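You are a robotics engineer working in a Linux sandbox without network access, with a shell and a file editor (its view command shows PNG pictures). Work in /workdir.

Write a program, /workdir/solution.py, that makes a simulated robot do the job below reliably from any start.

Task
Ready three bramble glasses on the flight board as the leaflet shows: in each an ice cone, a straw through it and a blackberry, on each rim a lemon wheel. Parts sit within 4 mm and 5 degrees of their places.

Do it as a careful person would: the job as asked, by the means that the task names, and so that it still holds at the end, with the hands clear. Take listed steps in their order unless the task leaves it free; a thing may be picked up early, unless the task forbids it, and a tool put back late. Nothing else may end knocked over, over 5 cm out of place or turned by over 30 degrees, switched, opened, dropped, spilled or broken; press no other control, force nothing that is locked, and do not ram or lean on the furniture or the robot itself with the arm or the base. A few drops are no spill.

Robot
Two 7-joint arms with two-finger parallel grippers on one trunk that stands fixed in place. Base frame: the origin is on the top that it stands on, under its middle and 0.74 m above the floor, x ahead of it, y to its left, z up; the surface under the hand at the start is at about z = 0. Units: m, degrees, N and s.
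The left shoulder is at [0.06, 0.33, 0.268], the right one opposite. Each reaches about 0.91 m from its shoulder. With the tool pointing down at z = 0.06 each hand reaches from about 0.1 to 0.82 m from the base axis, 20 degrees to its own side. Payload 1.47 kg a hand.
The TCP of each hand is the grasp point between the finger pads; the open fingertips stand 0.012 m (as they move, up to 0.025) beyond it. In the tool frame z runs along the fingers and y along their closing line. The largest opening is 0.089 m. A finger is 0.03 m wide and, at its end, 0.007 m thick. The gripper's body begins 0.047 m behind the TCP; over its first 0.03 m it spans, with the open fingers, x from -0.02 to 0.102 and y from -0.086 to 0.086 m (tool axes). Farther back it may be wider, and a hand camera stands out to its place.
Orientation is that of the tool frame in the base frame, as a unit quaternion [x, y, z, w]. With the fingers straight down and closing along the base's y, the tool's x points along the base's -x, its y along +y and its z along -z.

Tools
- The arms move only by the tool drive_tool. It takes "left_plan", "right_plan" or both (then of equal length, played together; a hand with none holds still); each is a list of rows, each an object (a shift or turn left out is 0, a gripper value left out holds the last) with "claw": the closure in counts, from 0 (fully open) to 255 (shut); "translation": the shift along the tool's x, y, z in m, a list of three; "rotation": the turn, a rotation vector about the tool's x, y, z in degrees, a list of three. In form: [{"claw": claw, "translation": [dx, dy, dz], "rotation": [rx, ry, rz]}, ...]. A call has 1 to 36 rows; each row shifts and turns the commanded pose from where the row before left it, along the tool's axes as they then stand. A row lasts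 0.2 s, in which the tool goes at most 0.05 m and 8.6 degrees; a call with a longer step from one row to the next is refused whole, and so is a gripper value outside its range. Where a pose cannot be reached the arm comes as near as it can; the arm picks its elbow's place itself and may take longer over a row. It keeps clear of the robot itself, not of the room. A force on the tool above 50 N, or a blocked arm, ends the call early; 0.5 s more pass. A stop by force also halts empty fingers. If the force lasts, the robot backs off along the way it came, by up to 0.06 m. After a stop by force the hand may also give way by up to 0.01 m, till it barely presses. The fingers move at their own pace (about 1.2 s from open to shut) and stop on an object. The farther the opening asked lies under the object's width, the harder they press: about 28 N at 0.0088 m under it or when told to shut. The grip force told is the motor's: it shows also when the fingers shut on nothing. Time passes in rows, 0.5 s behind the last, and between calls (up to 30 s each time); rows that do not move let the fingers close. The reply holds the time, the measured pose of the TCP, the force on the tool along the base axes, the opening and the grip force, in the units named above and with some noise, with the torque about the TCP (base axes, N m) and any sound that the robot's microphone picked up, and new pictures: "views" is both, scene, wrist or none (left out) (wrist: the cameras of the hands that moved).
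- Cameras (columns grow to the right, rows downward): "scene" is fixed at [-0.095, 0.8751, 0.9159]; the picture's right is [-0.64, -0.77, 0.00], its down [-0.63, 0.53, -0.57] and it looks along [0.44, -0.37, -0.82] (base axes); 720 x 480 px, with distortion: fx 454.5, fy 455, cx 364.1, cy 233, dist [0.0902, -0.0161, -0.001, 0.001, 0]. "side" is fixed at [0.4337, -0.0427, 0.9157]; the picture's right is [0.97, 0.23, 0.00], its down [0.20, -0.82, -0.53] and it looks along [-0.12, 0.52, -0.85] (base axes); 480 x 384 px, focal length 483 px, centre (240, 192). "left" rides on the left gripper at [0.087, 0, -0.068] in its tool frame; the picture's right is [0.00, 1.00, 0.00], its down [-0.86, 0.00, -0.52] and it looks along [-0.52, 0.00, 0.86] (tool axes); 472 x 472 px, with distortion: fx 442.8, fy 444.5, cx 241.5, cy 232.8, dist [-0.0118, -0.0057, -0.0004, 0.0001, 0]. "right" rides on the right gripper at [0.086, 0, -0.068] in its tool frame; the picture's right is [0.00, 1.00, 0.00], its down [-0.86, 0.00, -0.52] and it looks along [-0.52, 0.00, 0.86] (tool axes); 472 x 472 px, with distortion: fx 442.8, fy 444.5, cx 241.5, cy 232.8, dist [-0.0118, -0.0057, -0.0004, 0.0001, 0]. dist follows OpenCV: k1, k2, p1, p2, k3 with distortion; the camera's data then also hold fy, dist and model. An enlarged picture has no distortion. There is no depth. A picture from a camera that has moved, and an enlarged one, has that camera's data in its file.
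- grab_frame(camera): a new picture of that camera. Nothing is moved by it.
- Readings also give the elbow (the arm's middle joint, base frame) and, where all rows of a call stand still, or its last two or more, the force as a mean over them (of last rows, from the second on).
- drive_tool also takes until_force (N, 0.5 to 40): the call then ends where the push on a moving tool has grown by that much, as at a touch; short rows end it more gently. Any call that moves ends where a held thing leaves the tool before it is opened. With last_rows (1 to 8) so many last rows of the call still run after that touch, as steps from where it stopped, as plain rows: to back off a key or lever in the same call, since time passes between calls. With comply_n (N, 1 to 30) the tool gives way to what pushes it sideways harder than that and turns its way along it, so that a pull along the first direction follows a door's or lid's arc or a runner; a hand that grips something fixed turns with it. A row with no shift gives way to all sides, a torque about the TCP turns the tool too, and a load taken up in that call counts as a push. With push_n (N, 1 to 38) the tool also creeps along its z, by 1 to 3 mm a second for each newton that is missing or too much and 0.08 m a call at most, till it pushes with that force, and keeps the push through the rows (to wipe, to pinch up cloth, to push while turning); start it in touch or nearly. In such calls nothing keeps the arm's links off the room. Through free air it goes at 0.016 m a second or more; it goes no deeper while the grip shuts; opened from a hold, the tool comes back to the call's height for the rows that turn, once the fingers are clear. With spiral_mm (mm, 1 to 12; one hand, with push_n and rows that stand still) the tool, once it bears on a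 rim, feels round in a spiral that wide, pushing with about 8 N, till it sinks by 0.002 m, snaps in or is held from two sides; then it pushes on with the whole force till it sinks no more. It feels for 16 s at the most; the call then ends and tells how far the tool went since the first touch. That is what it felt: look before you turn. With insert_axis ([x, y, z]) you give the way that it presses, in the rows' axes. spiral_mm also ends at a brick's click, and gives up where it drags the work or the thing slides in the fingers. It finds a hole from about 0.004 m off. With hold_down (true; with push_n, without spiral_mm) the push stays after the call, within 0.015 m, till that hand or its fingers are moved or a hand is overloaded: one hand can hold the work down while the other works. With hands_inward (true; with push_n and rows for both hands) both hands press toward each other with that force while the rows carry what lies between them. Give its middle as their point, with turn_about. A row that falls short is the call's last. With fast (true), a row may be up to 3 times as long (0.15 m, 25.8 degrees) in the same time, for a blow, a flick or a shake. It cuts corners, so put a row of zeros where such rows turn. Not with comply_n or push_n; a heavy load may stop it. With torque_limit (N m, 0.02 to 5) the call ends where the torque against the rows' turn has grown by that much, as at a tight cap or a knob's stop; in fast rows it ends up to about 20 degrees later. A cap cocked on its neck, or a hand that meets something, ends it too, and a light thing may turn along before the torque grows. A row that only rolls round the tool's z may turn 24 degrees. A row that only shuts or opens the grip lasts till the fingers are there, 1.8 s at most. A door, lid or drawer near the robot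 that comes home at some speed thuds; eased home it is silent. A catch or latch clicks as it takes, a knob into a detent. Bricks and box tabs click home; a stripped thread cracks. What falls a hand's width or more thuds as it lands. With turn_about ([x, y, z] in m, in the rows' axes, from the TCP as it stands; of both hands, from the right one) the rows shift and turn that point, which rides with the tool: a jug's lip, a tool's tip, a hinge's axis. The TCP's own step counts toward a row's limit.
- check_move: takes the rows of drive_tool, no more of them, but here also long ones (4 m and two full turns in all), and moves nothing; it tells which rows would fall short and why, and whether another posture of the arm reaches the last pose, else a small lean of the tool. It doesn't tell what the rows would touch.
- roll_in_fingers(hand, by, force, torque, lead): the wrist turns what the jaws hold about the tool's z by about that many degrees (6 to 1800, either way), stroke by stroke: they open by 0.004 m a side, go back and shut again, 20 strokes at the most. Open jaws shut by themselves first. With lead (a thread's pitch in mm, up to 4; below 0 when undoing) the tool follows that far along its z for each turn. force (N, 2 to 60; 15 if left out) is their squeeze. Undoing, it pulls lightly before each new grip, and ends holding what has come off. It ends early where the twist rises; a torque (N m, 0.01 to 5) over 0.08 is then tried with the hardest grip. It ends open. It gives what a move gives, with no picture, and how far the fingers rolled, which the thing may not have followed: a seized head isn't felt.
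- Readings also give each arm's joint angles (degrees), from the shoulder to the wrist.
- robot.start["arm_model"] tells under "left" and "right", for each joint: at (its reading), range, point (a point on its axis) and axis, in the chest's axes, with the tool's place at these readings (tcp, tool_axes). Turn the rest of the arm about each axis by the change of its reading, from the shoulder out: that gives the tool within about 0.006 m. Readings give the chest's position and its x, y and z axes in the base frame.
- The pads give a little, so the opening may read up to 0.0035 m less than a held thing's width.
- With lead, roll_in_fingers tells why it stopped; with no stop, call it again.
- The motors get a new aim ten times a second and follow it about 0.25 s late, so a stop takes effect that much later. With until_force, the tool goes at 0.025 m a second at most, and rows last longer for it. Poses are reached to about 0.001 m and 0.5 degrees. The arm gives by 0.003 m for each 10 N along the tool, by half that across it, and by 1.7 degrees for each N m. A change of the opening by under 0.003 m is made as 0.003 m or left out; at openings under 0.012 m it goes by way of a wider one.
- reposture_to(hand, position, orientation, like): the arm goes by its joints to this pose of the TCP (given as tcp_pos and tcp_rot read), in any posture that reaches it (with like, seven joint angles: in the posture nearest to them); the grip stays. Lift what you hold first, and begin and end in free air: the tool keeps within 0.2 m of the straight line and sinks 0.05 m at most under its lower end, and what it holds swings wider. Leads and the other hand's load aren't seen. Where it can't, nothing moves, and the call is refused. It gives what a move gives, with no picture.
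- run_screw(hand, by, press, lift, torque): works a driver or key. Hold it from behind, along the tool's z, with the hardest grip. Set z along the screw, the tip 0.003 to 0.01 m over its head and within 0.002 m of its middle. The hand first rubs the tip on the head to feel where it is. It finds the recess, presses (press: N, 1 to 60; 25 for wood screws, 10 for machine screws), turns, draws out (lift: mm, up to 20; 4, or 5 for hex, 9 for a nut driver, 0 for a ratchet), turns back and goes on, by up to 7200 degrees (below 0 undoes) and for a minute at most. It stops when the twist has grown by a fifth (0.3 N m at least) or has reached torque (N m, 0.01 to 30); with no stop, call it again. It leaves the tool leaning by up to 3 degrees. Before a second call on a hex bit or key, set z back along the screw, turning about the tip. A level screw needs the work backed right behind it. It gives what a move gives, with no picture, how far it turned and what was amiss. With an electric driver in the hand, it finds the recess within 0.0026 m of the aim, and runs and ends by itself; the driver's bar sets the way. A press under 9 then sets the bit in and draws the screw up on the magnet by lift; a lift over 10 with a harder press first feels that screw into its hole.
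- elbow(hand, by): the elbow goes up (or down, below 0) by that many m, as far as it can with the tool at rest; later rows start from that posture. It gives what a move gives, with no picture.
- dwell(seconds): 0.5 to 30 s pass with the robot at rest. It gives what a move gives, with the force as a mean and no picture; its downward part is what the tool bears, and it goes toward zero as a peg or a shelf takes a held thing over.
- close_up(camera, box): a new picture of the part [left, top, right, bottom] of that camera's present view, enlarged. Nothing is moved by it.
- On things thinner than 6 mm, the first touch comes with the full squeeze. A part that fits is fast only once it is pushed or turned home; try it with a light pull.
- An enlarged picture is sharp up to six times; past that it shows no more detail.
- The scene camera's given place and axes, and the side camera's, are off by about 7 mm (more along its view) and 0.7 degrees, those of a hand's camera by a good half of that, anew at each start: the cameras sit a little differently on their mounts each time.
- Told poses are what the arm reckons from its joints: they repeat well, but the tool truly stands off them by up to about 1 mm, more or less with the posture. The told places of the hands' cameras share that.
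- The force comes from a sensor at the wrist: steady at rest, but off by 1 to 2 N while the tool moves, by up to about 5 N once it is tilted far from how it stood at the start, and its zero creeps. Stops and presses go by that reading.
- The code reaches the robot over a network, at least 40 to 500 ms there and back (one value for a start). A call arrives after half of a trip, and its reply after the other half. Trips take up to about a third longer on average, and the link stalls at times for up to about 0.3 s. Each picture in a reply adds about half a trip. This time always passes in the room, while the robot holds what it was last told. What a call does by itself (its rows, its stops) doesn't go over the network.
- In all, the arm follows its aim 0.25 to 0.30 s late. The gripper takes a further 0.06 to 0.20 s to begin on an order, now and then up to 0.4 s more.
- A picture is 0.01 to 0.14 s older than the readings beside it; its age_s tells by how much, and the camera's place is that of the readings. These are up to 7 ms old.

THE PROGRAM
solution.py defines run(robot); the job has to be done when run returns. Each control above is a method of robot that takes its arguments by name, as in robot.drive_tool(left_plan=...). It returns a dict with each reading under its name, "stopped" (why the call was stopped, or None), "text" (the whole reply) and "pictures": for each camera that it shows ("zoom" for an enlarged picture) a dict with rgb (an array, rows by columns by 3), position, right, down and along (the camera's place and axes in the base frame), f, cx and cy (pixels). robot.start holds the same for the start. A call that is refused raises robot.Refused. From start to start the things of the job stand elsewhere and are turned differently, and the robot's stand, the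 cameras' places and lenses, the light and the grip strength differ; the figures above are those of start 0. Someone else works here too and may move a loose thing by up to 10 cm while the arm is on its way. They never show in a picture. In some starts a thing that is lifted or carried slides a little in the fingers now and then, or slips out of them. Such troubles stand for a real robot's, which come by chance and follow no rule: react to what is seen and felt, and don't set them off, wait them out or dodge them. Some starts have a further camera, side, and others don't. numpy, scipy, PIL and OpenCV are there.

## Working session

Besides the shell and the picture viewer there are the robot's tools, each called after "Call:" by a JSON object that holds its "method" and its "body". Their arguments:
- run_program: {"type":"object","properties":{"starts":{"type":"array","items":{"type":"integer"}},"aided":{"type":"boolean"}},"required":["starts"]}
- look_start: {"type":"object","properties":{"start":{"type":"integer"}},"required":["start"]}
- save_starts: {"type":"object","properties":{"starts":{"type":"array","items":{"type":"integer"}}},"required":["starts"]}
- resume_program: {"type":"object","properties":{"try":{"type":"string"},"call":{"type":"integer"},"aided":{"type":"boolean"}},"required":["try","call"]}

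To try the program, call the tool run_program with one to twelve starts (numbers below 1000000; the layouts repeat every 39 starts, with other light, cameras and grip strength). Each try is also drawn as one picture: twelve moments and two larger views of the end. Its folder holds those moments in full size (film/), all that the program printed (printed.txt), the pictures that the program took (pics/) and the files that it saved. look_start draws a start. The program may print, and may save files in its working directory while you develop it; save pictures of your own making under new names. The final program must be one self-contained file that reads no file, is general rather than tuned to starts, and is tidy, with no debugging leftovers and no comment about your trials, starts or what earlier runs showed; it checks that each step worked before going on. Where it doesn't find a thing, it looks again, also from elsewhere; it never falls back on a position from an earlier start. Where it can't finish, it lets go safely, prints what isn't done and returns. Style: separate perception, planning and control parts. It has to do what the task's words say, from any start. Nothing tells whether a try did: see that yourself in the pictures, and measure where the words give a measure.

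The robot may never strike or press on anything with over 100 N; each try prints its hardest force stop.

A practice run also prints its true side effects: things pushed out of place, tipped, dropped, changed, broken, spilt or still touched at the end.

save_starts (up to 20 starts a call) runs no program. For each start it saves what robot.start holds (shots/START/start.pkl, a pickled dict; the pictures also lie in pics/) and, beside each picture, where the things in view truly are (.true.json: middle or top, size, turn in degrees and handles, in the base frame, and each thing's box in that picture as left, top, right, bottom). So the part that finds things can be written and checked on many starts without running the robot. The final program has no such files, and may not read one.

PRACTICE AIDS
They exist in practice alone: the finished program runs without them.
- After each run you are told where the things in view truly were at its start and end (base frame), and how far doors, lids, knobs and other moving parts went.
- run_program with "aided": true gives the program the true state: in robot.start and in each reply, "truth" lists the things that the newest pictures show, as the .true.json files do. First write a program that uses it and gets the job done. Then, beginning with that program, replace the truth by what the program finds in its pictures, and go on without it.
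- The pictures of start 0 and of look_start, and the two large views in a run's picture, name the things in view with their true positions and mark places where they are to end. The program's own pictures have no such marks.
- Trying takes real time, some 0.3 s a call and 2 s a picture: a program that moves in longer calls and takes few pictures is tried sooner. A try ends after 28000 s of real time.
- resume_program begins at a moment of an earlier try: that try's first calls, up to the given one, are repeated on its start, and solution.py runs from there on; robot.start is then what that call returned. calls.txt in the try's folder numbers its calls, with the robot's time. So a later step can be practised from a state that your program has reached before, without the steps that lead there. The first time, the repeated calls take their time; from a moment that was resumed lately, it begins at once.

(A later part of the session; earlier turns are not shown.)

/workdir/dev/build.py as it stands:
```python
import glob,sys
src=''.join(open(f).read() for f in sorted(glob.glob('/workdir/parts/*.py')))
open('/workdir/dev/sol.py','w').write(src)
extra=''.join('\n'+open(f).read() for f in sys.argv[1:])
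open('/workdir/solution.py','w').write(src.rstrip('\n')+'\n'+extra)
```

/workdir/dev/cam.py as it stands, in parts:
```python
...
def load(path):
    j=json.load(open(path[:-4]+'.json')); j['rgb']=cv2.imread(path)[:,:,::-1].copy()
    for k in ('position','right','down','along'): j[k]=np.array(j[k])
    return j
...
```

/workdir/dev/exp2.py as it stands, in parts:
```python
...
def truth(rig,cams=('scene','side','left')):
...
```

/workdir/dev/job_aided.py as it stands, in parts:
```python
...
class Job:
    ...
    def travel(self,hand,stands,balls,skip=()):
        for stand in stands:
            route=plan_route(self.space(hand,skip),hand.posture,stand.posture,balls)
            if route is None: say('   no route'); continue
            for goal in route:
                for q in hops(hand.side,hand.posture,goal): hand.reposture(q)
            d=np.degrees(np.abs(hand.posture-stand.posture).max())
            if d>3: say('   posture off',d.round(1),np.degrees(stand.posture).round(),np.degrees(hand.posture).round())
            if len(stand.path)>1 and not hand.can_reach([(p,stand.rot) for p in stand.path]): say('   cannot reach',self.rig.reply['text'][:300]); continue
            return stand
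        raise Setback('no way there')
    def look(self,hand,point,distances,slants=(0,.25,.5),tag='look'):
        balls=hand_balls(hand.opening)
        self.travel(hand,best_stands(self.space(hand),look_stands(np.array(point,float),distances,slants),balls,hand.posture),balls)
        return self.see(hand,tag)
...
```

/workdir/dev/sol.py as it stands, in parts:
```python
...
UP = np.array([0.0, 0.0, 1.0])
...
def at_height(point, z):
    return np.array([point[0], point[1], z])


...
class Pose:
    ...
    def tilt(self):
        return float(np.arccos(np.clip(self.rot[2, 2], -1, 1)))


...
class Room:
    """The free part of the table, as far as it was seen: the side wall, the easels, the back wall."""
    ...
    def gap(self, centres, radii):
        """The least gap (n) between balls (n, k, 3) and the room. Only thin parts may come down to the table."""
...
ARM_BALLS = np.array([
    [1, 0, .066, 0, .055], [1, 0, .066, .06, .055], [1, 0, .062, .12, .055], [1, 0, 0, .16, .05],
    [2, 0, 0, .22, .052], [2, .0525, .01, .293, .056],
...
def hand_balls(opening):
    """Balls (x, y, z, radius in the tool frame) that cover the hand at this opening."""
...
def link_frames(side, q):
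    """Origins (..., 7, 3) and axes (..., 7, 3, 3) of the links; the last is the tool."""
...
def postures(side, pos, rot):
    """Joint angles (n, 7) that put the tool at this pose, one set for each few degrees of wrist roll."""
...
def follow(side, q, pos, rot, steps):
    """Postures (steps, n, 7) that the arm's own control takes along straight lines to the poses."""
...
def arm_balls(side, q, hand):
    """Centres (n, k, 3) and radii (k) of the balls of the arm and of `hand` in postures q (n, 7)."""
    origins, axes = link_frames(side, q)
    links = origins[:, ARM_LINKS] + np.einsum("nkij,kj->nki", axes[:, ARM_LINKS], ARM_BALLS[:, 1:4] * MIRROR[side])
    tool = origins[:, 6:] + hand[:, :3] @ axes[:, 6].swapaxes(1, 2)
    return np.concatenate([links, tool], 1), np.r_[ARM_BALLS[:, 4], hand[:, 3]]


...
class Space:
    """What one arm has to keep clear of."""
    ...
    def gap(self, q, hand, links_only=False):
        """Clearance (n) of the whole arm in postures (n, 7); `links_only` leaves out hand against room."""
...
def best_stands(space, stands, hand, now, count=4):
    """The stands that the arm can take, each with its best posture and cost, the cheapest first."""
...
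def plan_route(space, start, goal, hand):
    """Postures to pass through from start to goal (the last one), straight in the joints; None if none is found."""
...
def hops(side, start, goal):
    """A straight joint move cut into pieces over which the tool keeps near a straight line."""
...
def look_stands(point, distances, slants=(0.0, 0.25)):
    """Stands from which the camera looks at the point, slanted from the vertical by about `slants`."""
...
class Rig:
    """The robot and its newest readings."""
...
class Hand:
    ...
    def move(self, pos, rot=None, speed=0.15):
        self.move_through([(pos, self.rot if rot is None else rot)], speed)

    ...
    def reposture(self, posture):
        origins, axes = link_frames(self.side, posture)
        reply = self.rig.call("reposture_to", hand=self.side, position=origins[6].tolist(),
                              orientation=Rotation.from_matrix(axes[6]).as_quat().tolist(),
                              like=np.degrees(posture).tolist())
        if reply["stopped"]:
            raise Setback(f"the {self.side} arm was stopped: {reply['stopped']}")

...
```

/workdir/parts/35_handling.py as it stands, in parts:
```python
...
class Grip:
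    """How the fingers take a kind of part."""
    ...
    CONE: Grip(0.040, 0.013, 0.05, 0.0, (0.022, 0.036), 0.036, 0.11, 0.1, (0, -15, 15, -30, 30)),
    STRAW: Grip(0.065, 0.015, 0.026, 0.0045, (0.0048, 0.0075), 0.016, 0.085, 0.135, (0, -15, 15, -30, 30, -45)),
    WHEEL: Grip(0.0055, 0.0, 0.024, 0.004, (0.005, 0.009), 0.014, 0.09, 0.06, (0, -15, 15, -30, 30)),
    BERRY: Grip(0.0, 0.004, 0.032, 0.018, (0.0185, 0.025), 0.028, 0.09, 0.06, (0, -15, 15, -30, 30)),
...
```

```bash
cd /workdir && cat > dev/t.py <<'EOF'
import sys,time; sys.path.insert(0,'dev')
from sol import *; import pickle; from lay import truth
np.set_printoptions(precision=3,suppress=True,linewidth=170)
PARK=np.radians([-75,-20,0,110,0,90,0.])
for s in range(0,39,2):
    st=pickle.load(open(f'shots/{s}/start.pkl','rb'))
    ql=np.radians(st['left_joint angles']); qr=np.radians(st['right_joint angles'])
    c,r=arm_balls('left',ql[None],hand_balls(.0888)); room=Room(); room.wall_y=max(.48,(c[0][:,1]+r).max()+.02)
    sp=Space('right',room,np.zeros((0,4)),np.c_[c[0],r]); hb=hand_balls(.0888)
    cc,rr=arm_balls('right',qr[None],hb)
    cy=np.mean([t['centre'][1] for t in truth(s)['ice cone']])
    print(s,st['left_tcp_pos'],st['right_tcp_pos'],np.degrees(qr).round(),'gaps',sp.gap(np.array([qr,PARK]),hb),room.gap(cc,rr),'wall %.2f %.2f'%(room.wall_y,cy+.72))
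EOF
python dev/t.py
```

```text
0 [0.4271, 0.4508, 0.3219] [0.3883, 0.0489, 0.3376] [  44.    4.    5.   94.   -0.   82. -131.] gaps [0.011 0.011] [0.023] wall 0.56 1.02
2 [0.4377, 0.1507, 0.2761] [0.4076, -0.2189, 0.2737] [  78.  -36.  -48.  130.  -26.   78. -138.] gaps [0.011 0.011] [0.023] wall 0.48 0.50
4 [0.0688, 0.7306, 0.3527] [0.4604, 0.047, 0.252] [  38.   15.    6.   94.   -2.   71. -136.] gaps [0.011 0.011] [0.023] wall 0.84 0.96
6 [0.4073, 0.4736, 0.3031] [0.4617, 0.0333, 0.2761] [  37.   12.    6.   94.   -1.   74. -137.] gaps [0.011 0.011] [0.023] wall 0.58 1.05
8 [0.4069, 0.2206, 0.3282] [0.3749, -0.1128, 0.352] [  48.  -19.  -11.  115.   -4.   83. -142.] gaps [0.011 0.011] [0.023] wall 0.52 0.54
10 [0.4349, 0.1597, 0.249] [0.4152, -0.2044, 0.302] [  80.  -33.  -48.  124.  -24.   81. -138.] gaps [0.011 0.011] [0.023] wall 0.48 0.50
12 [0.4083, 0.2182, 0.2936] [0.4369, -0.1526, 0.2883] [  83.  -20.  -50.  119.  -16.   74. -141.] gaps [0.011 0.011] [0.023] wall 0.52 0.54
14 [0.4258, 0.1818, 0.2741] [0.4545, -0.1936, 0.2726] [ 101.  -37.  -65.  120.  -34.   80. -132.] gaps [0.011 0.011] [0.023] wall 0.50 0.48
16 [0.3975, 0.2366, 0.3407] [0.3865, -0.0618, 0.311] [  38.  -11.    2.  115.    0.   76. -141.] gaps [0.011 0.011] [0.023] wall 0.61 0.59
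18 [0.3395, 0.4759, 0.3584] [0.4623, 0.0171, 0.3483] [  33.   11.    9.   84.   -2.   85. -138.] gaps [0.011 0.011] [0.023] wall 0.59 0.75
20 [0.3965, 0.4037, 0.3031] [0.3858, 0.0658, 0.3069] [  46.    7.    4.   96.   -0.   77. -129.] gaps [0.011 0.011] [0.023] wall 0.52 0.71
22 [0.4438, 0.2408, 0.2694] [0.3747, -0.1138, 0.2996] [  55.  -20.  -18.  124.   -6.   75. -140.] gaps [0.011 0.011] [0.023] wall 0.53 0.54
24 [0.3972, 0.2379, 0.3182] [0.4529, -0.0977, 0.2735] [  26.   -4.    4.  114.    0.   70. -150.] gaps [0.011 0.011] [0.023] wall 0.59 0.60
26 [0.4406, 0.1418, 0.2901] [0.3728, -0.1203, 0.3353] [  62.  -22.  -23.  119.   -8.   81. -138.] gaps [0.011 0.011] [0.023] wall 0.48 0.52
28 [0.4284, 0.1759, 0.2539] [0.3564, -0.1612, 0.3353] [  59.  -29.  -22.  124.  -11.   83. -139.] gaps [0.011 0.011] [0.023] wall 0.49 0.49
30 [0.3606, 0.1514, 0.3171] [0.4064, -0.221, 0.2754] [  78.  -36.  -48.  130.  -27.   78. -138.] gaps [0.011 0.011] [0.023] wall 0.49 0.50
32 [0.4381, 0.148, 0.2818] [0.4003, -0.2328, 0.3106] [  76.  -38.  -45.  126.  -26.   84. -139.] gaps [0.011 0.011] [0.023] wall 0.48 0.50
34 [0.4634, 0.3375, 0.2706] [0.4569, -0.0748, 0.2618] [  27.   -1.    6.  112.    0.   69. -147.] gaps [0.011 0.011] [0.023] wall 0.48 0.55
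36 [0.383, 0.514, 0.2874] [0.3882, 0.0552, 0.3467] [  45.    6.    5.   91.   -0.   84. -130.] gaps [0.011 0.011] [0.023] wall 0.63 0.99
38 [0.3316, 0.2081, 0.353] [0.383, -0.0788, 0.3368] [  44.  -14.   -5.  113.   -1.   80. -141.] gaps [0.011 0.011] [0.023] wall 0.60 0.64
```

```bash
cd /workdir && python - <<'EOF'
s=open('parts/30_planning.py').read()
s=s.replace("[1, 0, .066, 0, .055], [1, 0, .066, .06, .055],","[1, 0, .066, .04, .055],")
s=s.replace("[1, 0, .062, .12, .055]","[1, 0, .062, .11, .055]")
open('parts/30_planning.py','w').write(s)
s=open('dev/job_aided.py').read()
s=s.replace("max(.48,(c[0][:,1]+r).max()+.02)","max(.48,(c[0][:,1]+r).max()+.015)")
open('dev/job_aided.py','w').write(s)
EOF
cat > dev/t.py <<'EOF'
import sys,time; sys.path.insert(0,'dev')
from sol import *; import pickle; from lay import truth
np.set_printoptions(precision=3,suppress=True,linewidth=170)
PARK=np.radians([-75,-20,0,110,0,90,0.])
out=[]
for s in range(0,39):
    st=pickle.load(open(f'shots/{s}/start.pkl','rb')); t0=time.time()
    ql=np.radians(st['left_joint angles']); qr=np.radians(st['right_joint angles'])
    c,r=arm_balls('left',ql[None],hand_balls(.0888)); room=Room(); room.wall_y=max(.48,(c[0][:,1]+r).max()+.015)
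    sp=Space('right',room,np.zeros((0,4)),np.c_[c[0],r]); hb=hand_balls(.0888)
    r1=plan_route(sp,qr,PARK,hb)
    c,r=arm_balls('right',PARK[None],hand_balls(.0888)); sp=Space('left',room,np.zeros((0,4)),np.c_[c[0],r])
    b=best_stands(sp,look_stands(np.array([.3,.6,0]),(.55,.6),(.55,.7)),hb,ql)
    r2=plan_route(sp,ql,b[0].posture,hb) if b else None
    out.append((s,r1 and len(r1),r2 and len(r2),round(time.time()-t0,1)))
print(out)
EOF
python dev/build.py dev/job_aided.py; python dev/t.py
```

```text
[(0, 1, 2, 0.1), (1, 2, 3, 0.1), (2, 1, 3, 0.1), (3, 1, 2, 0.1), (4, 2, 1, 0.1), (5, 1, 2, 0.1), (6, 2, 2, 0.1), (7, 1, 3, 0.1), (8, 1, 1, 0.0), (9, 1, 1, 0.1), (10, 1, 2, 0.1), (11, 1, 2, 0.1), (12, 1, 1, 0.0), (13, 1, 3, 0.1), (14, 1, 2, 0.1), (15, 1, 2, 0.1), (16, 1, 2, 0.1), (17, 1, 2, 0.1), (18, 1, 2, 0.1), (19, 2, 1, 0.1), (20, 1, 3, 0.1), (21, 1, 2, 0.1), (22, 1, 2, 0.1), (23, 1, 1, 0.1), (24, 1, 2, 0.1), (25, 2, 2, 0.1), (26, 1, 3, 0.1), (27, 2, 2, 0.1), (28, 1, 3, 0.1), (29, 1, 3, 0.1), (30, 1, 1, 0.1), (31, 1, 2, 0.1), (32, 1, 3, 0.1), (33, 1, 3, 0.1), (34, 1, 1, 0.1), (35, 1, 1, 0.1), (36, 1, 2, 0.1), (37, 1, 2, 0.1), (38, 1, 1, 0.1)]
```

Call:
{"method": "run_program", "body": {"starts": [1,35], "aided": true}}

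```text
start 1: the program ran to its end; ended at 808 s after 598 calls; force stops 0; side effects: fl wheel1 broken; fl wheel2 broken; picture: runs/014_start1/film.png
truly, at the start (base frame, m): flight board middle [0.258, 0.394, 0.009], turned -96.0 degrees; serving glass middle [0.085, 0.576, 0.048], turned -146.0 degrees; ice cone middle [0.231, 0.142, 0.054], turned -97.0 degrees; purple straw middle [0.242, -0.007, 0.088], turned -101.0 degrees; garnish blackberry middle [0.405, 0.357, 0.013], turned -4.0 degrees; lemon wheel middle [0.424, 0.542, 0.032], turned -12.0 degrees; serving glass middle [0.232, 0.691, 0.048], turned 21.0 degrees; ice cone middle [0.32, 0.131, 0.054], turned -27.0 degrees; purple straw middle [0.286, -0.015, 0.088], turned -101.0 degrees; garnish blackberry middle [0.41, 0.311, 0.013], turned 5.0 degrees; lemon wheel middle [0.414, 0.498, 0.032], turned -12.0 degrees; serving glass middle [0.487, 0.688, 0.048], turned -118.0 degrees; ice cone middle [0.41, 0.12, 0.054], turned 43.0 degrees; purple straw middle [0.331, -0.024, 0.088], turned -101.0 degrees; garnish blackberry middle [0.416, 0.266, 0.013], turned 14.0 degrees; lemon wheel middle [0.405, 0.454, 0.032], turned -12.0 degrees
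truly, at the end (base frame, m): flight board middle [0.258, 0.394, 0.009], turned -96.0 degrees; serving glass middle [0.246, 0.284, 0.059], turned 69.0 degrees; ice cone middle [0.246, 0.285, 0.076], turned -36.0 degrees; purple straw middle [0.245, 0.286, 0.106], turned -81.0 degrees; garnish blackberry middle [0.313, 0.202, 0.008], turned -92.0 degrees; lemon wheel middle [0.289, 0.47, 0.105], turned 119.0 degrees; serving glass middle [0.258, 0.393, 0.059], turned -67.0 degrees; ice cone middle [0.259, 0.394, 0.076], turned -6.0 degrees; purple straw middle [0.26, 0.395, 0.106], turned -51.0 degrees; garnish blackberry middle [0.491, 0.246, 0.01], turned 71.0 degrees; lemon wheel middle [0.276, 0.359, 0.105], turned -62.0 degrees; serving glass middle [0.27, 0.504, 0.059], turned -126.0 degrees; ice cone middle [0.269, 0.504, 0.076], turned 99.0 degrees; purple straw middle [0.269, 0.505, 0.106], turned -5.0 degrees; garnish blackberry middle [0.248, 0.52, 0.085], turned 62.0 degrees; lemon wheel middle [0.264, 0.25, 0.105], turned -61.0 degrees

start 35: the program ran to its end; ended at 638 s after 678 calls; force stops 0; side effects: none; picture: runs/014_start35/film.png
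truly, at the start (base frame, m): flight board middle [0.215, 0.204, 0.009], turned -91.0 degrees; serving glass middle [0.06, 0.441, 0.048], turned 162.0 degrees; ice cone middle [0.237, -0.058, 0.054], turned -93.0 degrees; purple straw middle [0.252, -0.194, 0.088], turned -105.0 degrees; garnish blackberry middle [0.41, 0.136, 0.013], turned -10.0 degrees; lemon wheel middle [0.363, 0.294, 0.032], turned 20.0 degrees; serving glass middle [0.382, 0.401, 0.048], turned -103.0 degrees; ice cone middle [0.327, -0.062, 0.054], turned -23.0 degrees; purple straw middle [0.295, -0.206, 0.088], turned -105.0 degrees; garnish blackberry middle [0.41, 0.09, 0.013], turned -1.0 degrees; lemon wheel middle [0.379, 0.252, 0.032], turned 20.0 degrees; serving glass middle [0.378, 0.574, 0.048], turned 130.0 degrees; ice cone middle [0.416, -0.066, 0.054], turned 47.0 degrees; purple straw middle [0.339, -0.218, 0.088], turned -105.0 degrees; garnish blackberry middle [0.41, 0.044, 0.013], turned 8.0 degrees; lemon wheel middle [0.394, 0.21, 0.032], turned 20.0 degrees
truly, at the end (base frame, m): flight board middle [0.215, 0.204, 0.009], turned -91.0 degrees; serving glass middle [0.214, 0.204, 0.059], turned 89.0 degrees; ice cone middle [0.458, -0.241, 0.02], turned -175.0 degrees; purple straw middle [0.295, 0.344, 0.017], turned -73.0 degrees; garnish blackberry middle [0.193, 0.327, 0.02], turned 61.0 degrees; lemon wheel middle [0.361, 0.298, 0.032], turned 20.0 degrees; serving glass middle [0.459, 0.26, 0.038], turned -19.0 degrees; ice cone middle [0.216, 0.204, 0.076], turned 44.0 degrees; purple straw middle [0.215, 0.204, 0.106], turned -78.0 degrees; garnish blackberry middle [0.403, 0.091, 0.014], turned -1.0 degrees; lemon wheel middle [0.236, 0.171, 0.105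], turned -56.0 degrees; serving glass middle [0.213, 0.094, 0.059], turned 148.0 degrees; ice cone middle [0.215, 0.094, 0.076], turned 59.0 degrees; purple straw middle [0.234, -0.025, 0.015], turned 32.0 degrees; garnish blackberry middle [0.187, 0.103, 0.076], turned 70.0 degrees; lemon wheel middle [0.235, 0.062, 0.105], turned -56.0 degrees
```

```bash
cd /workdir; cat runs/014_start*/log.txt | cut -c1-220
```

```text
found [3, 3, 3, 3, 3]
glass lean -15 grip 0.0807 27.5 touch True -0.2 [ 0.1 -0.1 -2.8] err [-0.5 -0.6  0. ] 0 False call 71
glass lean -15 grip 0.0807 28.1 touch True -0.1 [ 0.1 -0.5 -2.5] err [0. 0. 0.] 0 False call 106
glass lean 0 grip 0.0807 28.2 touch True 0.2 [ 0.2  0.  -2.6] err [-0.5  0.6  0. ] 0 False call 140
   posture off 5.1 [ -41.  -79.   34.  158.   34.   98. -125.] [ -36.  -76.   32.  158.   31.   94. -121.]
ice cone lean 0 grip 0.0296 27.7 touch True -0.2 [ 0.5 -0.4  0.2] err [1. 1. 0.] 0 False call 175
ice cone lean 0 grip 0.0289 27.4 touch True -0.4 [0.5 0.  0.6] err [0. 0. 0.] 0 False call 209
ice cone lean 0 grip 0.0296 28.2 touch True -0.6 [ 0.7 -0.1  0.7] err [0. 0. 0.] 0 False call 243
straw lean 0 grip 0.0055 6.2 touch True -1.0 [0.5 0.1 0.7] err [-2.  1.  0.] 0 False call 279
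straw lean 0 grip 0.0055 5.0 touch False -0.8 [ 0.4 -0.1  2.8] err [1. 1. 0.] 0 False call 314
   posture off 3.1 [-19. -14.  67. 119.  14.  67. -45.] [-16. -13.  64. 119.  13.  67. -43.]
straw lean 0 grip 0.0055 5.5 touch True -0.9 [0.2 0.1 0.2] err [-1.  1.  0.] 0 False call 351
lemon wheel lean 0 grip 0.0039 24.0 touch True 0.0 [-0.2  0.   0.7] err [-0.8  0.8  0. ] 3 1 call 386
   posture off 3.7 [-44.  -9.  18. 140.   4.  49. -40.] [-40.  -9.  14. 140.   3.  49. -39.]
   posture off 3.6 [-38. -60.  26. 162.  23.  76. -92.] [-34. -59.  23. 163.  20.  75. -89.]
lemon wheel lean 0 grip 0.0035 23.0 touch True -0.4 [-0.5 -0.2  0.7] err [-0.8 -0.2  0. ] 3 0 call 421
lemon wheel lean -15 grip 0.0043 24.1 touch True 0.3 [-0.5  0.2  1.3] err [1.2 0.8 0. ] 3 1 call 455
  LOST blackberry reposture_to was refused: it found no way there; nothing moved rise 0.09 call 474
   !! 476 655.8 drive_tool None ['heard: thud'] [0.4104 0.3055 0.1233]
    [([0.405, 0.357, 0.013], -4.0, 0), ([0.41, 0.311, 0.013], 2.0, 0), ([0.416, 0.266, 0.013], 14.0, 0)] was [0.41  0.311 0.013]
  LOST blackberry reposture_to was refused: it found no way there; nothing moved rise 0.09 call 498
   !! 500 686.6 drive_tool None ['heard: thud'] [0.4099 0.3045 0.1237]
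    [([0.405, 0.357, 0.013], -4.0, 0), ([0.491, 0.246, 0.01], 71.0, 111), ([0.416, 0.266, 0.013], 14.0, 0)] was [0.41  0.311 0.013]
  FALLEN blackberry {'name': 'garnish blackberry', 'centre': [0.491, 0.246, 0.01], 'size': [0.022, 0.019, 0.018], 'yaw': 71.0, 'tilt': 111, 'foot_top_z': [-0.007, 0.027]} call 512
  touched on the way down [-0.0002 -0.      0.0016] [-0.1  0.2  1.1]
  LOST blackberry reposture_to was refused: it found no way there; nothing moved rise 0.22 call 534
    [([0.313, 0.202, 0.008], -92.0, 62), ([0.491, 0.246, 0.01], 71.0, 111), ([0.416, 0.266, 0.013], 14.0, 0)] was [0.405 0.357 0.013]
   posture off 3.1 [ 18. -20.   3. 127. -28.  86. 116.] [ 15. -21.   5. 127. -27.  86. 115.]
  FALLEN blackberry {'name': 'garnish blackberry', 'centre': [0.491, 0.246, 0.01], 'size': [0.022, 0.019, 0.018], 'yaw': 71.0, 'tilt': 111, 'foot_top_z': [-0.007, 0.027]} call 548
   blackberry arrived SHIFT [0.3 0.4 1.9] tilt 1 dyaw 0.2 open 0.0195 4.4 call 573
blackberry lean 0 grip 0.0195 4.1 touch False 0.1 [0.2 0.2 0.3] err [1.3 0.7 0. ] 54 7 call 585
   posture off 5.5 [-100.  -61.   -4.  141.   28.  105.  -96.] [-95. -62.  -7. 141.  26. 103. -92.]
   posture off 3.5 [-60. -46.  15. 138.  36.  68. -56.] [-56. -45.  13. 138.  34.  67. -54.]
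   posture off 4.4 [ 39.  12.  11.  88.  21.  57. -48.] [ 36.  12.  15.  88.  19.  57. -47.]
   posture off 3.2 [ 40.  14.  25.  82.  25.  83. -88.] [ 38.  14.  28.  82.  24.  82. -88.]
found [3, 3, 3, 3, 3]
   posture off 4.3 [153. -46. -59. 161. 117. -72. -44.] [150. -42. -57. 160. 119. -68. -47.]
  LOST glass reposture_to was refused: it found no way there; nothing moved rise 0.316 call 58
   !! 60 68.1 drive_tool None ['heard: thud'] [0.5003 0.3648 0.4016]
    [([0.06, 0.441, 0.048], 162.0, 0), ([0.459, 0.26, 0.039], -21.0, 87), ([0.378, 0.574, 0.048], 130.0, 0)] was [0.382 0.401 0.048]
  FALLEN glass {'name': 'serving glass', 'centre': [0.459, 0.26, 0.039], 'size': [0.082, 0.082, 0.096], 'yaw': -21.0, 'tilt': 87, 'foot_top_z': [-0.011, 0.088]} call 72
glass lean 30 grip 0.0809 27.4 touch True 0.4 [-0.1  0.3 -2.6] err [-1.  0.  0.] 0 False call 109
glass lean -15 grip 0.0813 28.4 touch True 0.4 [-0.4  0.3 -2.6] err [-0.1 -0.   0. ] 0 False call 144
  LOST ice cone reposture_to was refused: it found no way there; nothing moved rise 0.336 call 165
   !! 167 170.0 drive_tool None ['heard: thud'] [ 0.353  -0.1141  0.4421]
    [([0.458, -0.241, 0.02], -175.0, 100), ([0.327, -0.062, 0.054], -23.0, 0), ([0.416, -0.066, 0.054], 47.0, 0)] was [ 0.237 -0.058  0.054]
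  FALLEN ice cone {'name': 'ice cone', 'centre': [0.458, -0.241, 0.02], 'size': [0.058, 0.058, 0.1], 'yaw': -175.0, 'tilt': 100, 'foot_top_z': [-0.024, 0.064]} call 179
ice cone lean 0 grip 0.0289 27.8 touch True -0.2 [ 0.  -0.3  0.4] err [0. 0. 0.] 0 False call 215
ice cone lean 0 grip 0.0296 27.9 touch True -0.4 [-0.6  0.2  0.2] err [1. 0. 0.] 0 False call 249
  MOVED straw hover [ 0.252 -0.194  0.088] -> [ 0.253 -0.2    0.088] tilt 0 call 256
   posture off 3.8 [ 40. -70. -15. 147. -14. 102.  61.] [ 36. -69. -13. 147. -13. 102.  58.]
straw lean 0 grip 0.0054 5.7 touch False -2.1 [-0.5  0.   0.2] err [ 78.1  30.  -89. ] 100 False call 285
  MOVED straw hover [ 0.295 -0.206  0.088] -> [ 0.293 -0.22   0.088] tilt 0 call 293
straw lean 0 grip 0.0061 4.6 touch True -0.7 [-0.5  0.3 -0.3] err [1. 1. 0.] 0 False call 329
  MOVED straw hover [ 0.339 -0.218  0.088] -> [ 0.332 -0.244  0.088] tilt 4 call 337
   straw lifted SHIFT [ 0.7 -0.7 -0.1] tilt 3 dyaw 0 open 0.0054 5.2 call 357
   straw arrived SHIFT [-0.7  0.6  0.2] tilt 3 dyaw 0 open 0.0054 5.6 call 360
   straw poised SHIFT [-0.7  0.1 -0. ] tilt 3 dyaw 0 open 0.0054 5.4 call 364
   !! 369 365.1 drive_tool None ['heard: thud'] [0.2131 0.0938 0.2793]
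straw lean 0 grip 0.0054 5.1 touch True 99.3 [-0.4  0.3  0.1] err [  1. 111.   0.] 0 False call 372
  LOST lemon wheel reposture_to was refused: it found no way there; nothing moved rise 0.09 call 391
   !! 393 387.6 drive_tool None ['heard: thud'] [0.3624 0.2943 0.1517]
    [([0.363, 0.295, 0.032], 19.0, 0), ([0.379, 0.252, 0.032], 20.0, 0), ([0.394, 0.21, 0.032], 20.0, 0)] was [0.363 0.294 0.032]
  LOST lemon wheel reposture_to was refused: it found no way there; nothing moved rise 0.09 call 415
   !! 417 409.9 drive_tool None ['heard: thud'] [0.3627 0.2949 0.1517]
    [([0.363, 0.295, 0.032], 20.0, 0), ([0.379, 0.252, 0.032], 20.0, 0), ([0.394, 0.21, 0.032], 20.0, 0)] was [0.363 0.295 0.032]
  LOST lemon wheel reposture_to was refused: it found no way there; nothing moved rise 0.091 call 439
   !! 441 432.0 drive_tool None ['heard: thud'] [0.3622 0.2963 0.1525]
    [([0.362, 0.296, 0.032], 20.0, 0), ([0.379, 0.252, 0.032], 20.0, 0), ([0.394, 0.21, 0.032], 20.0, 0)] was [0.363 0.295 0.032]
  LOST lemon wheel reposture_to was refused: it found no way there; nothing moved rise 0.09 call 461
   !! 463 452.4 drive_tool None ['heard: thud'] [0.3618 0.2971 0.1517]
    [([0.362, 0.298, 0.032], 20.0, 0), ([0.379, 0.252, 0.032], 20.0, 0), ([0.394, 0.21, 0.032], 20.0, 0)] was [0.362 0.296 0.032]
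  LOST lemon wheel reposture_to was refused: it found no way there; nothing moved rise 0.091 call 485
   !! 487 474.6 drive_tool None ['heard: thud'] [0.3619 0.2983 0.1527]
    [([0.361, 0.298, 0.032], 20.0, 0), ([0.379, 0.252, 0.032], 20.0, 0), ([0.394, 0.21, 0.032], 20.0, 0)] was [0.362 0.298 0.032]
   posture off 3.4 [ 54. -14. -44. 139.  -2.  63.  33.] [ 51. -13. -41. 140.  -1.  63.  32.]
lemon wheel lean 15 grip 0.0048 23.9 touch True -0.2 [-1.1  1.8  1.4] err [0.2 0.1 0. ] 3 1 call 524
lemon wheel lean 0 grip 0.0044 23.7 touch True 0.2 [-0.5  0.5  0.9] err [0.2 1.1 0. ] 3 1 call 558
   !! 589 566.3 drive_tool None ['heard: thud'] [0.1978 0.3248 0.1345]
blackberry lean 15 grip 0.0197 3.9 touch False 0.7 [-0.3 -0.2  0.6] err [ -0.4  -0.3 -65. ] 0 0 call 592
  LOST blackberry reposture_to was refused: it found no way there; nothing moved rise 0.09 call 612
   !! 614 589.7 drive_tool None ['heard: thud'] [0.4102 0.0954 0.1236]
    [([0.193, 0.327, 0.02], 61.0, 0), ([0.403, 0.091, 0.014], -1.0, 42), ([0.41, 0.044, 0.013], 8.0, 0)] was [0.41  0.09  0.013]
   posture off 4.2 [ 49.  -4. -19. 143.  20.  36. -78.] [ 44.  -4. -15. 143.  22.  36. -79.]
  FALLEN blackberry {'name': 'garnish blackberry', 'centre': [0.403, 0.091, 0.014], 'size': [0.022, 0.019, 0.018], 'yaw': -1.0, 'tilt': 42, 'foot_top_z': [0.0, 0.029]} call 624
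blackberry lean 0 grip 0.0197 4.8 touch False 0.4 [-0.4  0.1  0.1] err [-2.5 -4.3 -9. ] 38 9 call 660
```

```bash
cd /workdir && sed -n 54,61p runs/014_start35/calls.txt | cut -c1-300; ls runs/014_start35 runs/014_start35/pics | head -20; python - <<'EOF'
import pickle,numpy as np
np.set_printoptions(precision=3,suppress=True,linewidth=170)
for d in ('runs/014_start1','runs/014_start35'):
  R=pickle.load(open(d+'/rec.pkl','rb'))
  for r in R:
    if 'lifted' in r['tag']: print(r['n'],r['tag'],np.degrees(r['q']).round(),r['tool'][0])
EOF
```

```text
54 59.7 s grab_frame
55 61.8 s drive_tool
56 61.8 s grab_frame
57 63.5 s reposture_to
58 65.4 s reposture_to
59 67.0 s dwell
60 68.1 s drive_tool
61 68.9 s drive_tool
runs/014_start35:
calls.txt
film
film.png
log.txt
pics
printed.txt
rec.pkl
solution.py

runs/014_start35/pics:
000_left.json
000_left.png
000_right.json
000_right.png
000_scene.json
000_scene.png
000_side.json
000_side.png
005_left.json
56 glass lifted [-40. -58. -47. 154. -24.  76. -89.] [0.085 0.576 0.195]
91 glass lifted [ -33.   -9.  -37.  130.   10.   62. -115.] [0.231 0.693 0.195]
125 glass lifted [ -31.   18.  -10.  100.    4.   62. -131.] [0.487 0.688 0.195]
159 ice cone lifted [  10.  -52.   31.  154.   25.   76. -134.] [0.23  0.143 0.216]
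194 ice cone lifted [   8.  -31.   26.  145.   14.   64. -137.] [0.32  0.132 0.216]
228 ice cone lifted [  34.  -11.   -2.  131.   -0.   60. -135.] [0.409 0.12  0.216]
263 straw lifted [ 44. -18.  16. 131.   5.  66. -89.] [ 0.242 -0.007  0.247]
298 straw lifted [ 48. -12.   9. 126.   2.  66.  -0.] [ 0.285 -0.016  0.248]
334 straw lifted [-17. -13.  65. 119.  13.  67. -44.] [ 0.332 -0.024  0.248]
371 lemon wheel lifted [-27. -14.   7. 145.   2.  49. -34.] [0.405 0.454 0.152]
406 lemon wheel lifted [-38.  -9.  13. 140.   3.  48. -40.] [0.414 0.498 0.152]
440 lemon wheel lifted [-34. -10.  -1. 145.  18.  36. -60.] [0.417 0.543 0.151]
474 blackberry lifted [-25. -13.  36. 147.  -9.  48. 111.] [0.41  0.305 0.124]
498 blackberry lifted [ 12. -11.  -0. 147. -19.  48. 117.] [0.41  0.304 0.124]
533 blackberry lifted [ 15. -10.  -2. 149. -38.  53. 125.] [0.405 0.346 0.123]
569 blackberry lifted [ 27. -12. -17. 148.  -5.  44. 117.] [0.416 0.268 0.125]
56 glass lifted [  8. -27. -19. 147. -10.  59. -62.] [0.382 0.401 0.195]
94 glass lifted [-84. -46.  -4. 159.  -2.  97.   2.] [0.06  0.444 0.196]
128 glass lifted [-38. -21.   1. 148.  -1.  38.   4.] [0.377 0.573 0.196]
163 ice cone lifted [ 51.  -8.  14. 127.   2.  60. 106.] [ 0.236 -0.059  0.217]
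200 ice cone lifted [ 44.   1.  12. 117.  -0.  61.  18.] [ 0.326 -0.061  0.216]
234 ice cone lifted [ 31.  13.  19. 104.  -5.  64.  39.] [ 0.416 -0.066  0.216]
268 straw lifted [54. 19. 19. 91. -6. 72. 44.] [ 0.254 -0.201  0.248]
313 straw lifted [54. 26. 17. 80. -7. 75. 11.] [ 0.293 -0.22   0.248]
357 straw lifted [ 60.  34.   7.  67.  -4.  79. -23.] [ 0.331 -0.244  0.247]
391 lemon wheel lifted [  9. -27.  -2. 156.  -2.  51.  28.] [0.362 0.294 0.152]
415 lemon wheel lifted [  9. -27.  -3. 156.  -2.  51.  27.] [0.362 0.295 0.151]
439 lemon wheel lifted [ 13. -28.  -6. 156.  -4.  52.  30.] [0.362 0.296 0.153]
461 lemon wheel lifted [  9. -27.  -3. 156.  -2.  52.  28.] [0.362 0.297 0.152]
485 lemon wheel lifted [ 11. -28.  -5. 156.  -3.  52.  28.] [0.362 0.298 0.153]
509 lemon wheel lifted [ 52. -14. -42. 140.  -1.  63.  33.] [0.385 0.255 0.151]
543 lemon wheel lifted [ 21. -16.  -1. 147.  -0.  49.  40.] [0.394 0.21  0.152]
577 blackberry lifted [ 40.   1.  -4. 134. -17.  53. -53.] [0.409 0.131 0.124]
612 blackberry lifted [ 48.  -4. -19. 142.  21.  36. -78.] [0.41  0.096 0.124]
645 blackberry lifted [ 41.   5.  -2. 130.  -0.  46. -43.] [0.41  0.044 0.124]
```

```bash
cd /workdir && cat > dev/exp3.py <<'EOF'
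np.set_printoptions(precision=3,suppress=True,linewidth=170)
def run(robot):
    rig=Rig(robot); h=Hand(rig,'left'); f=open('log.txt','w')
    def say(*a): print(*a,file=f,flush=True)
    def attempt(tag,q):
        q0=h.posture; p0,R0=h.pos,h.rot
        path=np.linspace(q0,q,21); o,a=link_frames('left',path); tilt=np.degrees(np.arccos(-a[:,6,2,2]))
        dev=np.linalg.norm(o[:,6]-np.linspace(o[0,6],o[-1,6],21),axis=1).max()
        t0=rig.reply['clock']
        try: h.reposture(q); res='ok %.1fs off %.1f'%(rig.reply['clock']-t0,np.degrees(np.abs(h.posture-q).max()))
        except Setback as e: res='REFUSED'
        say(tag,res,'dq',np.degrees(q-q0).round(),'tilt max %.0f'%tilt.max(),'dev %.3f'%dev,'to',o[-1,6])
        return res!='REFUSED'
    q0=h.posture
    up=lambda q,d: follow('left',q[None],link_frames('left',q)[0][6][None]+d,link_frames('left',q)[1][6][None],6)[-1][0]
    for d in (.01,.03,.06,.14):
        if attempt('up%.2f'%d,up(q0,UP*d)): attempt('  back',q0)
    h.move(at_height(h.pos,.28)); q0=h.posture
    for j,ds in ((6,(30,90,130,-180)),(0,(20,50,-30)),(5,(20,40)),(4,(20,45))):
        for d in ds:
            q=q0.copy(); q[j]+=np.radians(d)
            if attempt('j%d %d'%(j+1,d),q): attempt('  back',q0)
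    Q=postures('left',h.pos,h.rot); Q=Q[np.abs(Q-q0).max(1)<1.2]
    for q in Q[::4]:
        if attempt('null',q): attempt('  back',q0)
EOF
python dev/build.py dev/exp3.py
```

```text
(no output)
```

Call:
{"method": "resume_program", "body": {"try": "runs/014_start35", "call": 391}}

```text
start 35: the program ran to its end; ended at 460 s after 41 calls; force stops 0; side effects: fl wheel0 is still touched; picture: runs/015_start35/film.png
truly, at the start (base frame, m): flight board middle [0.215, 0.204, 0.009], turned -91.0 degrees; serving glass middle [0.06, 0.441, 0.048], turned 162.0 degrees; ice cone middle [0.237, -0.058, 0.054], turned -93.0 degrees; purple straw middle [0.252, -0.194, 0.088], turned -105.0 degrees; garnish blackberry middle [0.41, 0.136, 0.013], turned -10.0 degrees; lemon wheel middle [0.363, 0.294, 0.032], turned 20.0 degrees; serving glass middle [0.382, 0.401, 0.048], turned -103.0 degrees; ice cone middle [0.327, -0.062, 0.054], turned -23.0 degrees; purple straw middle [0.295, -0.206, 0.088], turned -105.0 degrees; garnish blackberry middle [0.41, 0.09, 0.013], turned -1.0 degrees; lemon wheel middle [0.379, 0.252, 0.032], turned 20.0 degrees; serving glass middle [0.378, 0.574, 0.048], turned 130.0 degrees; ice cone middle [0.416, -0.066, 0.054], turned 47.0 degrees; purple straw middle [0.339, -0.218, 0.088], turned -105.0 degrees; garnish blackberry middle [0.41, 0.044, 0.013], turned 8.0 degrees; lemon wheel middle [0.394, 0.21, 0.032], turned 20.0 degrees
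truly, at the end (base frame, m): flight board middle [0.215, 0.204, 0.009], turned -91.0 degrees; serving glass middle [0.214, 0.204, 0.059], turned 88.0 degrees; ice cone middle [0.377, -0.14, 0.056], turned -29.0 degrees; purple straw middle [0.106, 0.272, 0.003], turned -26.0 degrees; garnish blackberry middle [0.41, 0.136, 0.013], turned -10.0 degrees; lemon wheel middle [0.363, 0.295, 0.25], turned 20.0 degrees; serving glass middle [0.447, 0.372, 0.048], turned -101.0 degrees; ice cone middle [0.214, 0.204, 0.076], turned 44.0 degrees; purple straw middle [0.285, 0.135, 0.057], turned 157.0 degrees; garnish blackberry middle [0.41, 0.09, 0.013], turned -1.0 degrees; lemon wheel middle [0.379, 0.252, 0.032], turned 20.0 degrees; serving glass middle [0.213, 0.094, 0.059], turned 149.0 degrees; ice cone middle [0.213, 0.094, 0.076], turned 59.0 degrees; purple straw middle [0.209, 0.111, 0.105], turned -121.0 degrees; garnish blackberry middle [0.41, 0.044, 0.013], turned 8.0 degrees; lemon wheel middle [0.394, 0.21, 0.032], turned 20.0 degrees
```

```bash
cd /workdir && cat runs/015_start35/log.txt | grep -v "back ok"
```

```text
up0.01 ok 0.9s off 0.1 dq [ 0. -1.  0. -1.  0.  2.  0.] tilt max 0 dev 0.000 to [0.362 0.294 0.162]
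up0.03 ok 0.9s off 0.2 dq [ 0. -3.  0. -3.  0.  6.  0.] tilt max 0 dev 0.000 to [0.362 0.294 0.182]
up0.06 ok 1.1s off 0.4 dq [ 0. -5.  0. -7.  0. 12.  0.] tilt max 0 dev 0.002 to [0.362 0.294 0.212]
up0.14 ok 1.3s off 1.0 dq [  1.  -8.  -0. -19.   0.  26.   0.] tilt max 0 dev 0.009 to [0.362 0.294 0.292]
j7 30 ok 1.4s off 0.1 dq [ 0.  0.  0.  0.  0.  0. 30.] tilt max 0 dev 0.000 to [0.362 0.294 0.28 ]
j7 90 ok 2.7s off 0.3 dq [ 1.  0. -0. -0. -0.  0. 90.] tilt max 0 dev 0.000 to [0.362 0.294 0.28 ]
j7 130 ok 3.3s off 3.0 dq [  1.   0.  -1.  -0.  -0.   0. 130.] tilt max 0 dev 0.000 to [0.362 0.294 0.28 ]
j7 -180 ok 4.3s off 0.8 dq [   0.    0.   -0.   -0.   -0.    0. -180.] tilt max 0 dev 0.000 to [0.362 0.294 0.28 ]
j1 20 ok 1.2s off 1.0 dq [22. -0. -2.  0. -1. -0.  1.] tilt max 0 dev 0.005 to [0.332 0.193 0.28 ]
j1 50 ok 2.0s off 1.9 dq [51. -0. -0.  0. -0.  0.  1.] tilt max 0 dev 0.029 to [0.227 0.076 0.28 ]
j1 -30 ok 1.3s off 0.4 dq [-29.  -0.  -0.   0.  -0.  -0.   0.] tilt max 0 dev 0.010 to [0.339 0.45  0.28 ]
j6 20 ok 1.2s off 0.8 dq [ 0.  0. -1.  0. -0. 20.  0.] tilt max 20 dev 0.004 to [0.274 0.306 0.268]
j6 40 ok 1.6s off 1.6 dq [ 1. -0. -1.  0. -0. 40.  1.] tilt max 40 dev 0.015 to [0.187 0.317 0.288]
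j5 20 ok 1.2s off 0.2 dq [ 1.  0. -1.  0. 20.  0.  0.] tilt max 19 dev 0.003 to [0.356 0.22  0.293]
j5 45 ok 1.6s off 0.3 dq [ 1.  0. -1. -0. 44.  0.  1.] tilt max 43 dev 0.016 to [0.359 0.139 0.342]
null ok 2.0s off 3.8 dq [ 66. -21. -44.  -3. -35.  15.  37.] tilt max 4 dev 0.036 to [0.362 0.294 0.28 ]
null ok 1.6s off 3.4 dq [ 41.  -7. -31.  -1. -20.   4.  21.] tilt max 1 dev 0.011 to [0.362 0.294 0.28 ]
null ok 1.0s off 1.3 dq [10. -0. -8. -0. -5.  1.  5.] tilt max 0 dev 0.001 to [0.362 0.294 0.28 ]
null ok 1.2s off 0.8 dq [-24.  -2.  19.  -0.  11.   1. -12.] tilt max 0 dev 0.003 to [0.362 0.294 0.28 ]
null ok 1.9s off 1.8 dq [-52. -11.  38.  -2.  27.   8. -27.] tilt max 2 dev 0.019 to [0.362 0.294 0.28 ]
```

```bash
cd /workdir && python - <<'EOF'
s=open('dev/job_aided.py').read()
s=s.replace("                for q in hops(hand.side,hand.posture,goal): hand.reposture(q)\n","                for q in hops(hand.side,hand.posture,goal): self.hop(hand,q)\n")
s=s.replace("    def look(self,hand,point","""    def hop(self,hand,q,depth=0):
        q0=hand.posture
        try: hand.reposture(q)
        except Setback as e:
            if 'refused' not in str(e) or depth>2: raise
            o,a=link_frames(hand.side,np.linspace(q0,q,21)); tilt=np.degrees(np.arccos(-a[:,6,2,2]))
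            say('   REFUSED',depth,'call',self.n,np.degrees(q0).round(),np.degrees(q).round(),o[0,6],o[-1,6],'tilt',tilt[[0,10,20]].round(),'minz %.3f'%o[:,6,2].min(),'dev %.3f'%np.linalg.norm(o[:,6]-np.linspace(o[0,6],o[-1,6],21),axis=1).max(),'open',hand.opening)
            self.hop(hand,(q0+q)/2,depth+1); self.hop(hand,q,depth+1)
    def look(self,hand,point""")
s=s.replace("if d>3: say('   posture off'","if d>6: say('   posture off'")
open('dev/job_aided.py','w').write(s)
s=open('parts/35_handling.py').read()
s=s.replace("WHEEL: Grip(0.0055, 0.0, 0.024, 0.004,","WHEEL: Grip(0.0055, 0.0, 0.024, 0.0052,").replace("0.026, 0.0045,","0.026, 0.0049,")
open('parts/35_handling.py','w').write(s)
EOF
python dev/build.py dev/job_aided.py
```

```text
(no output)
```

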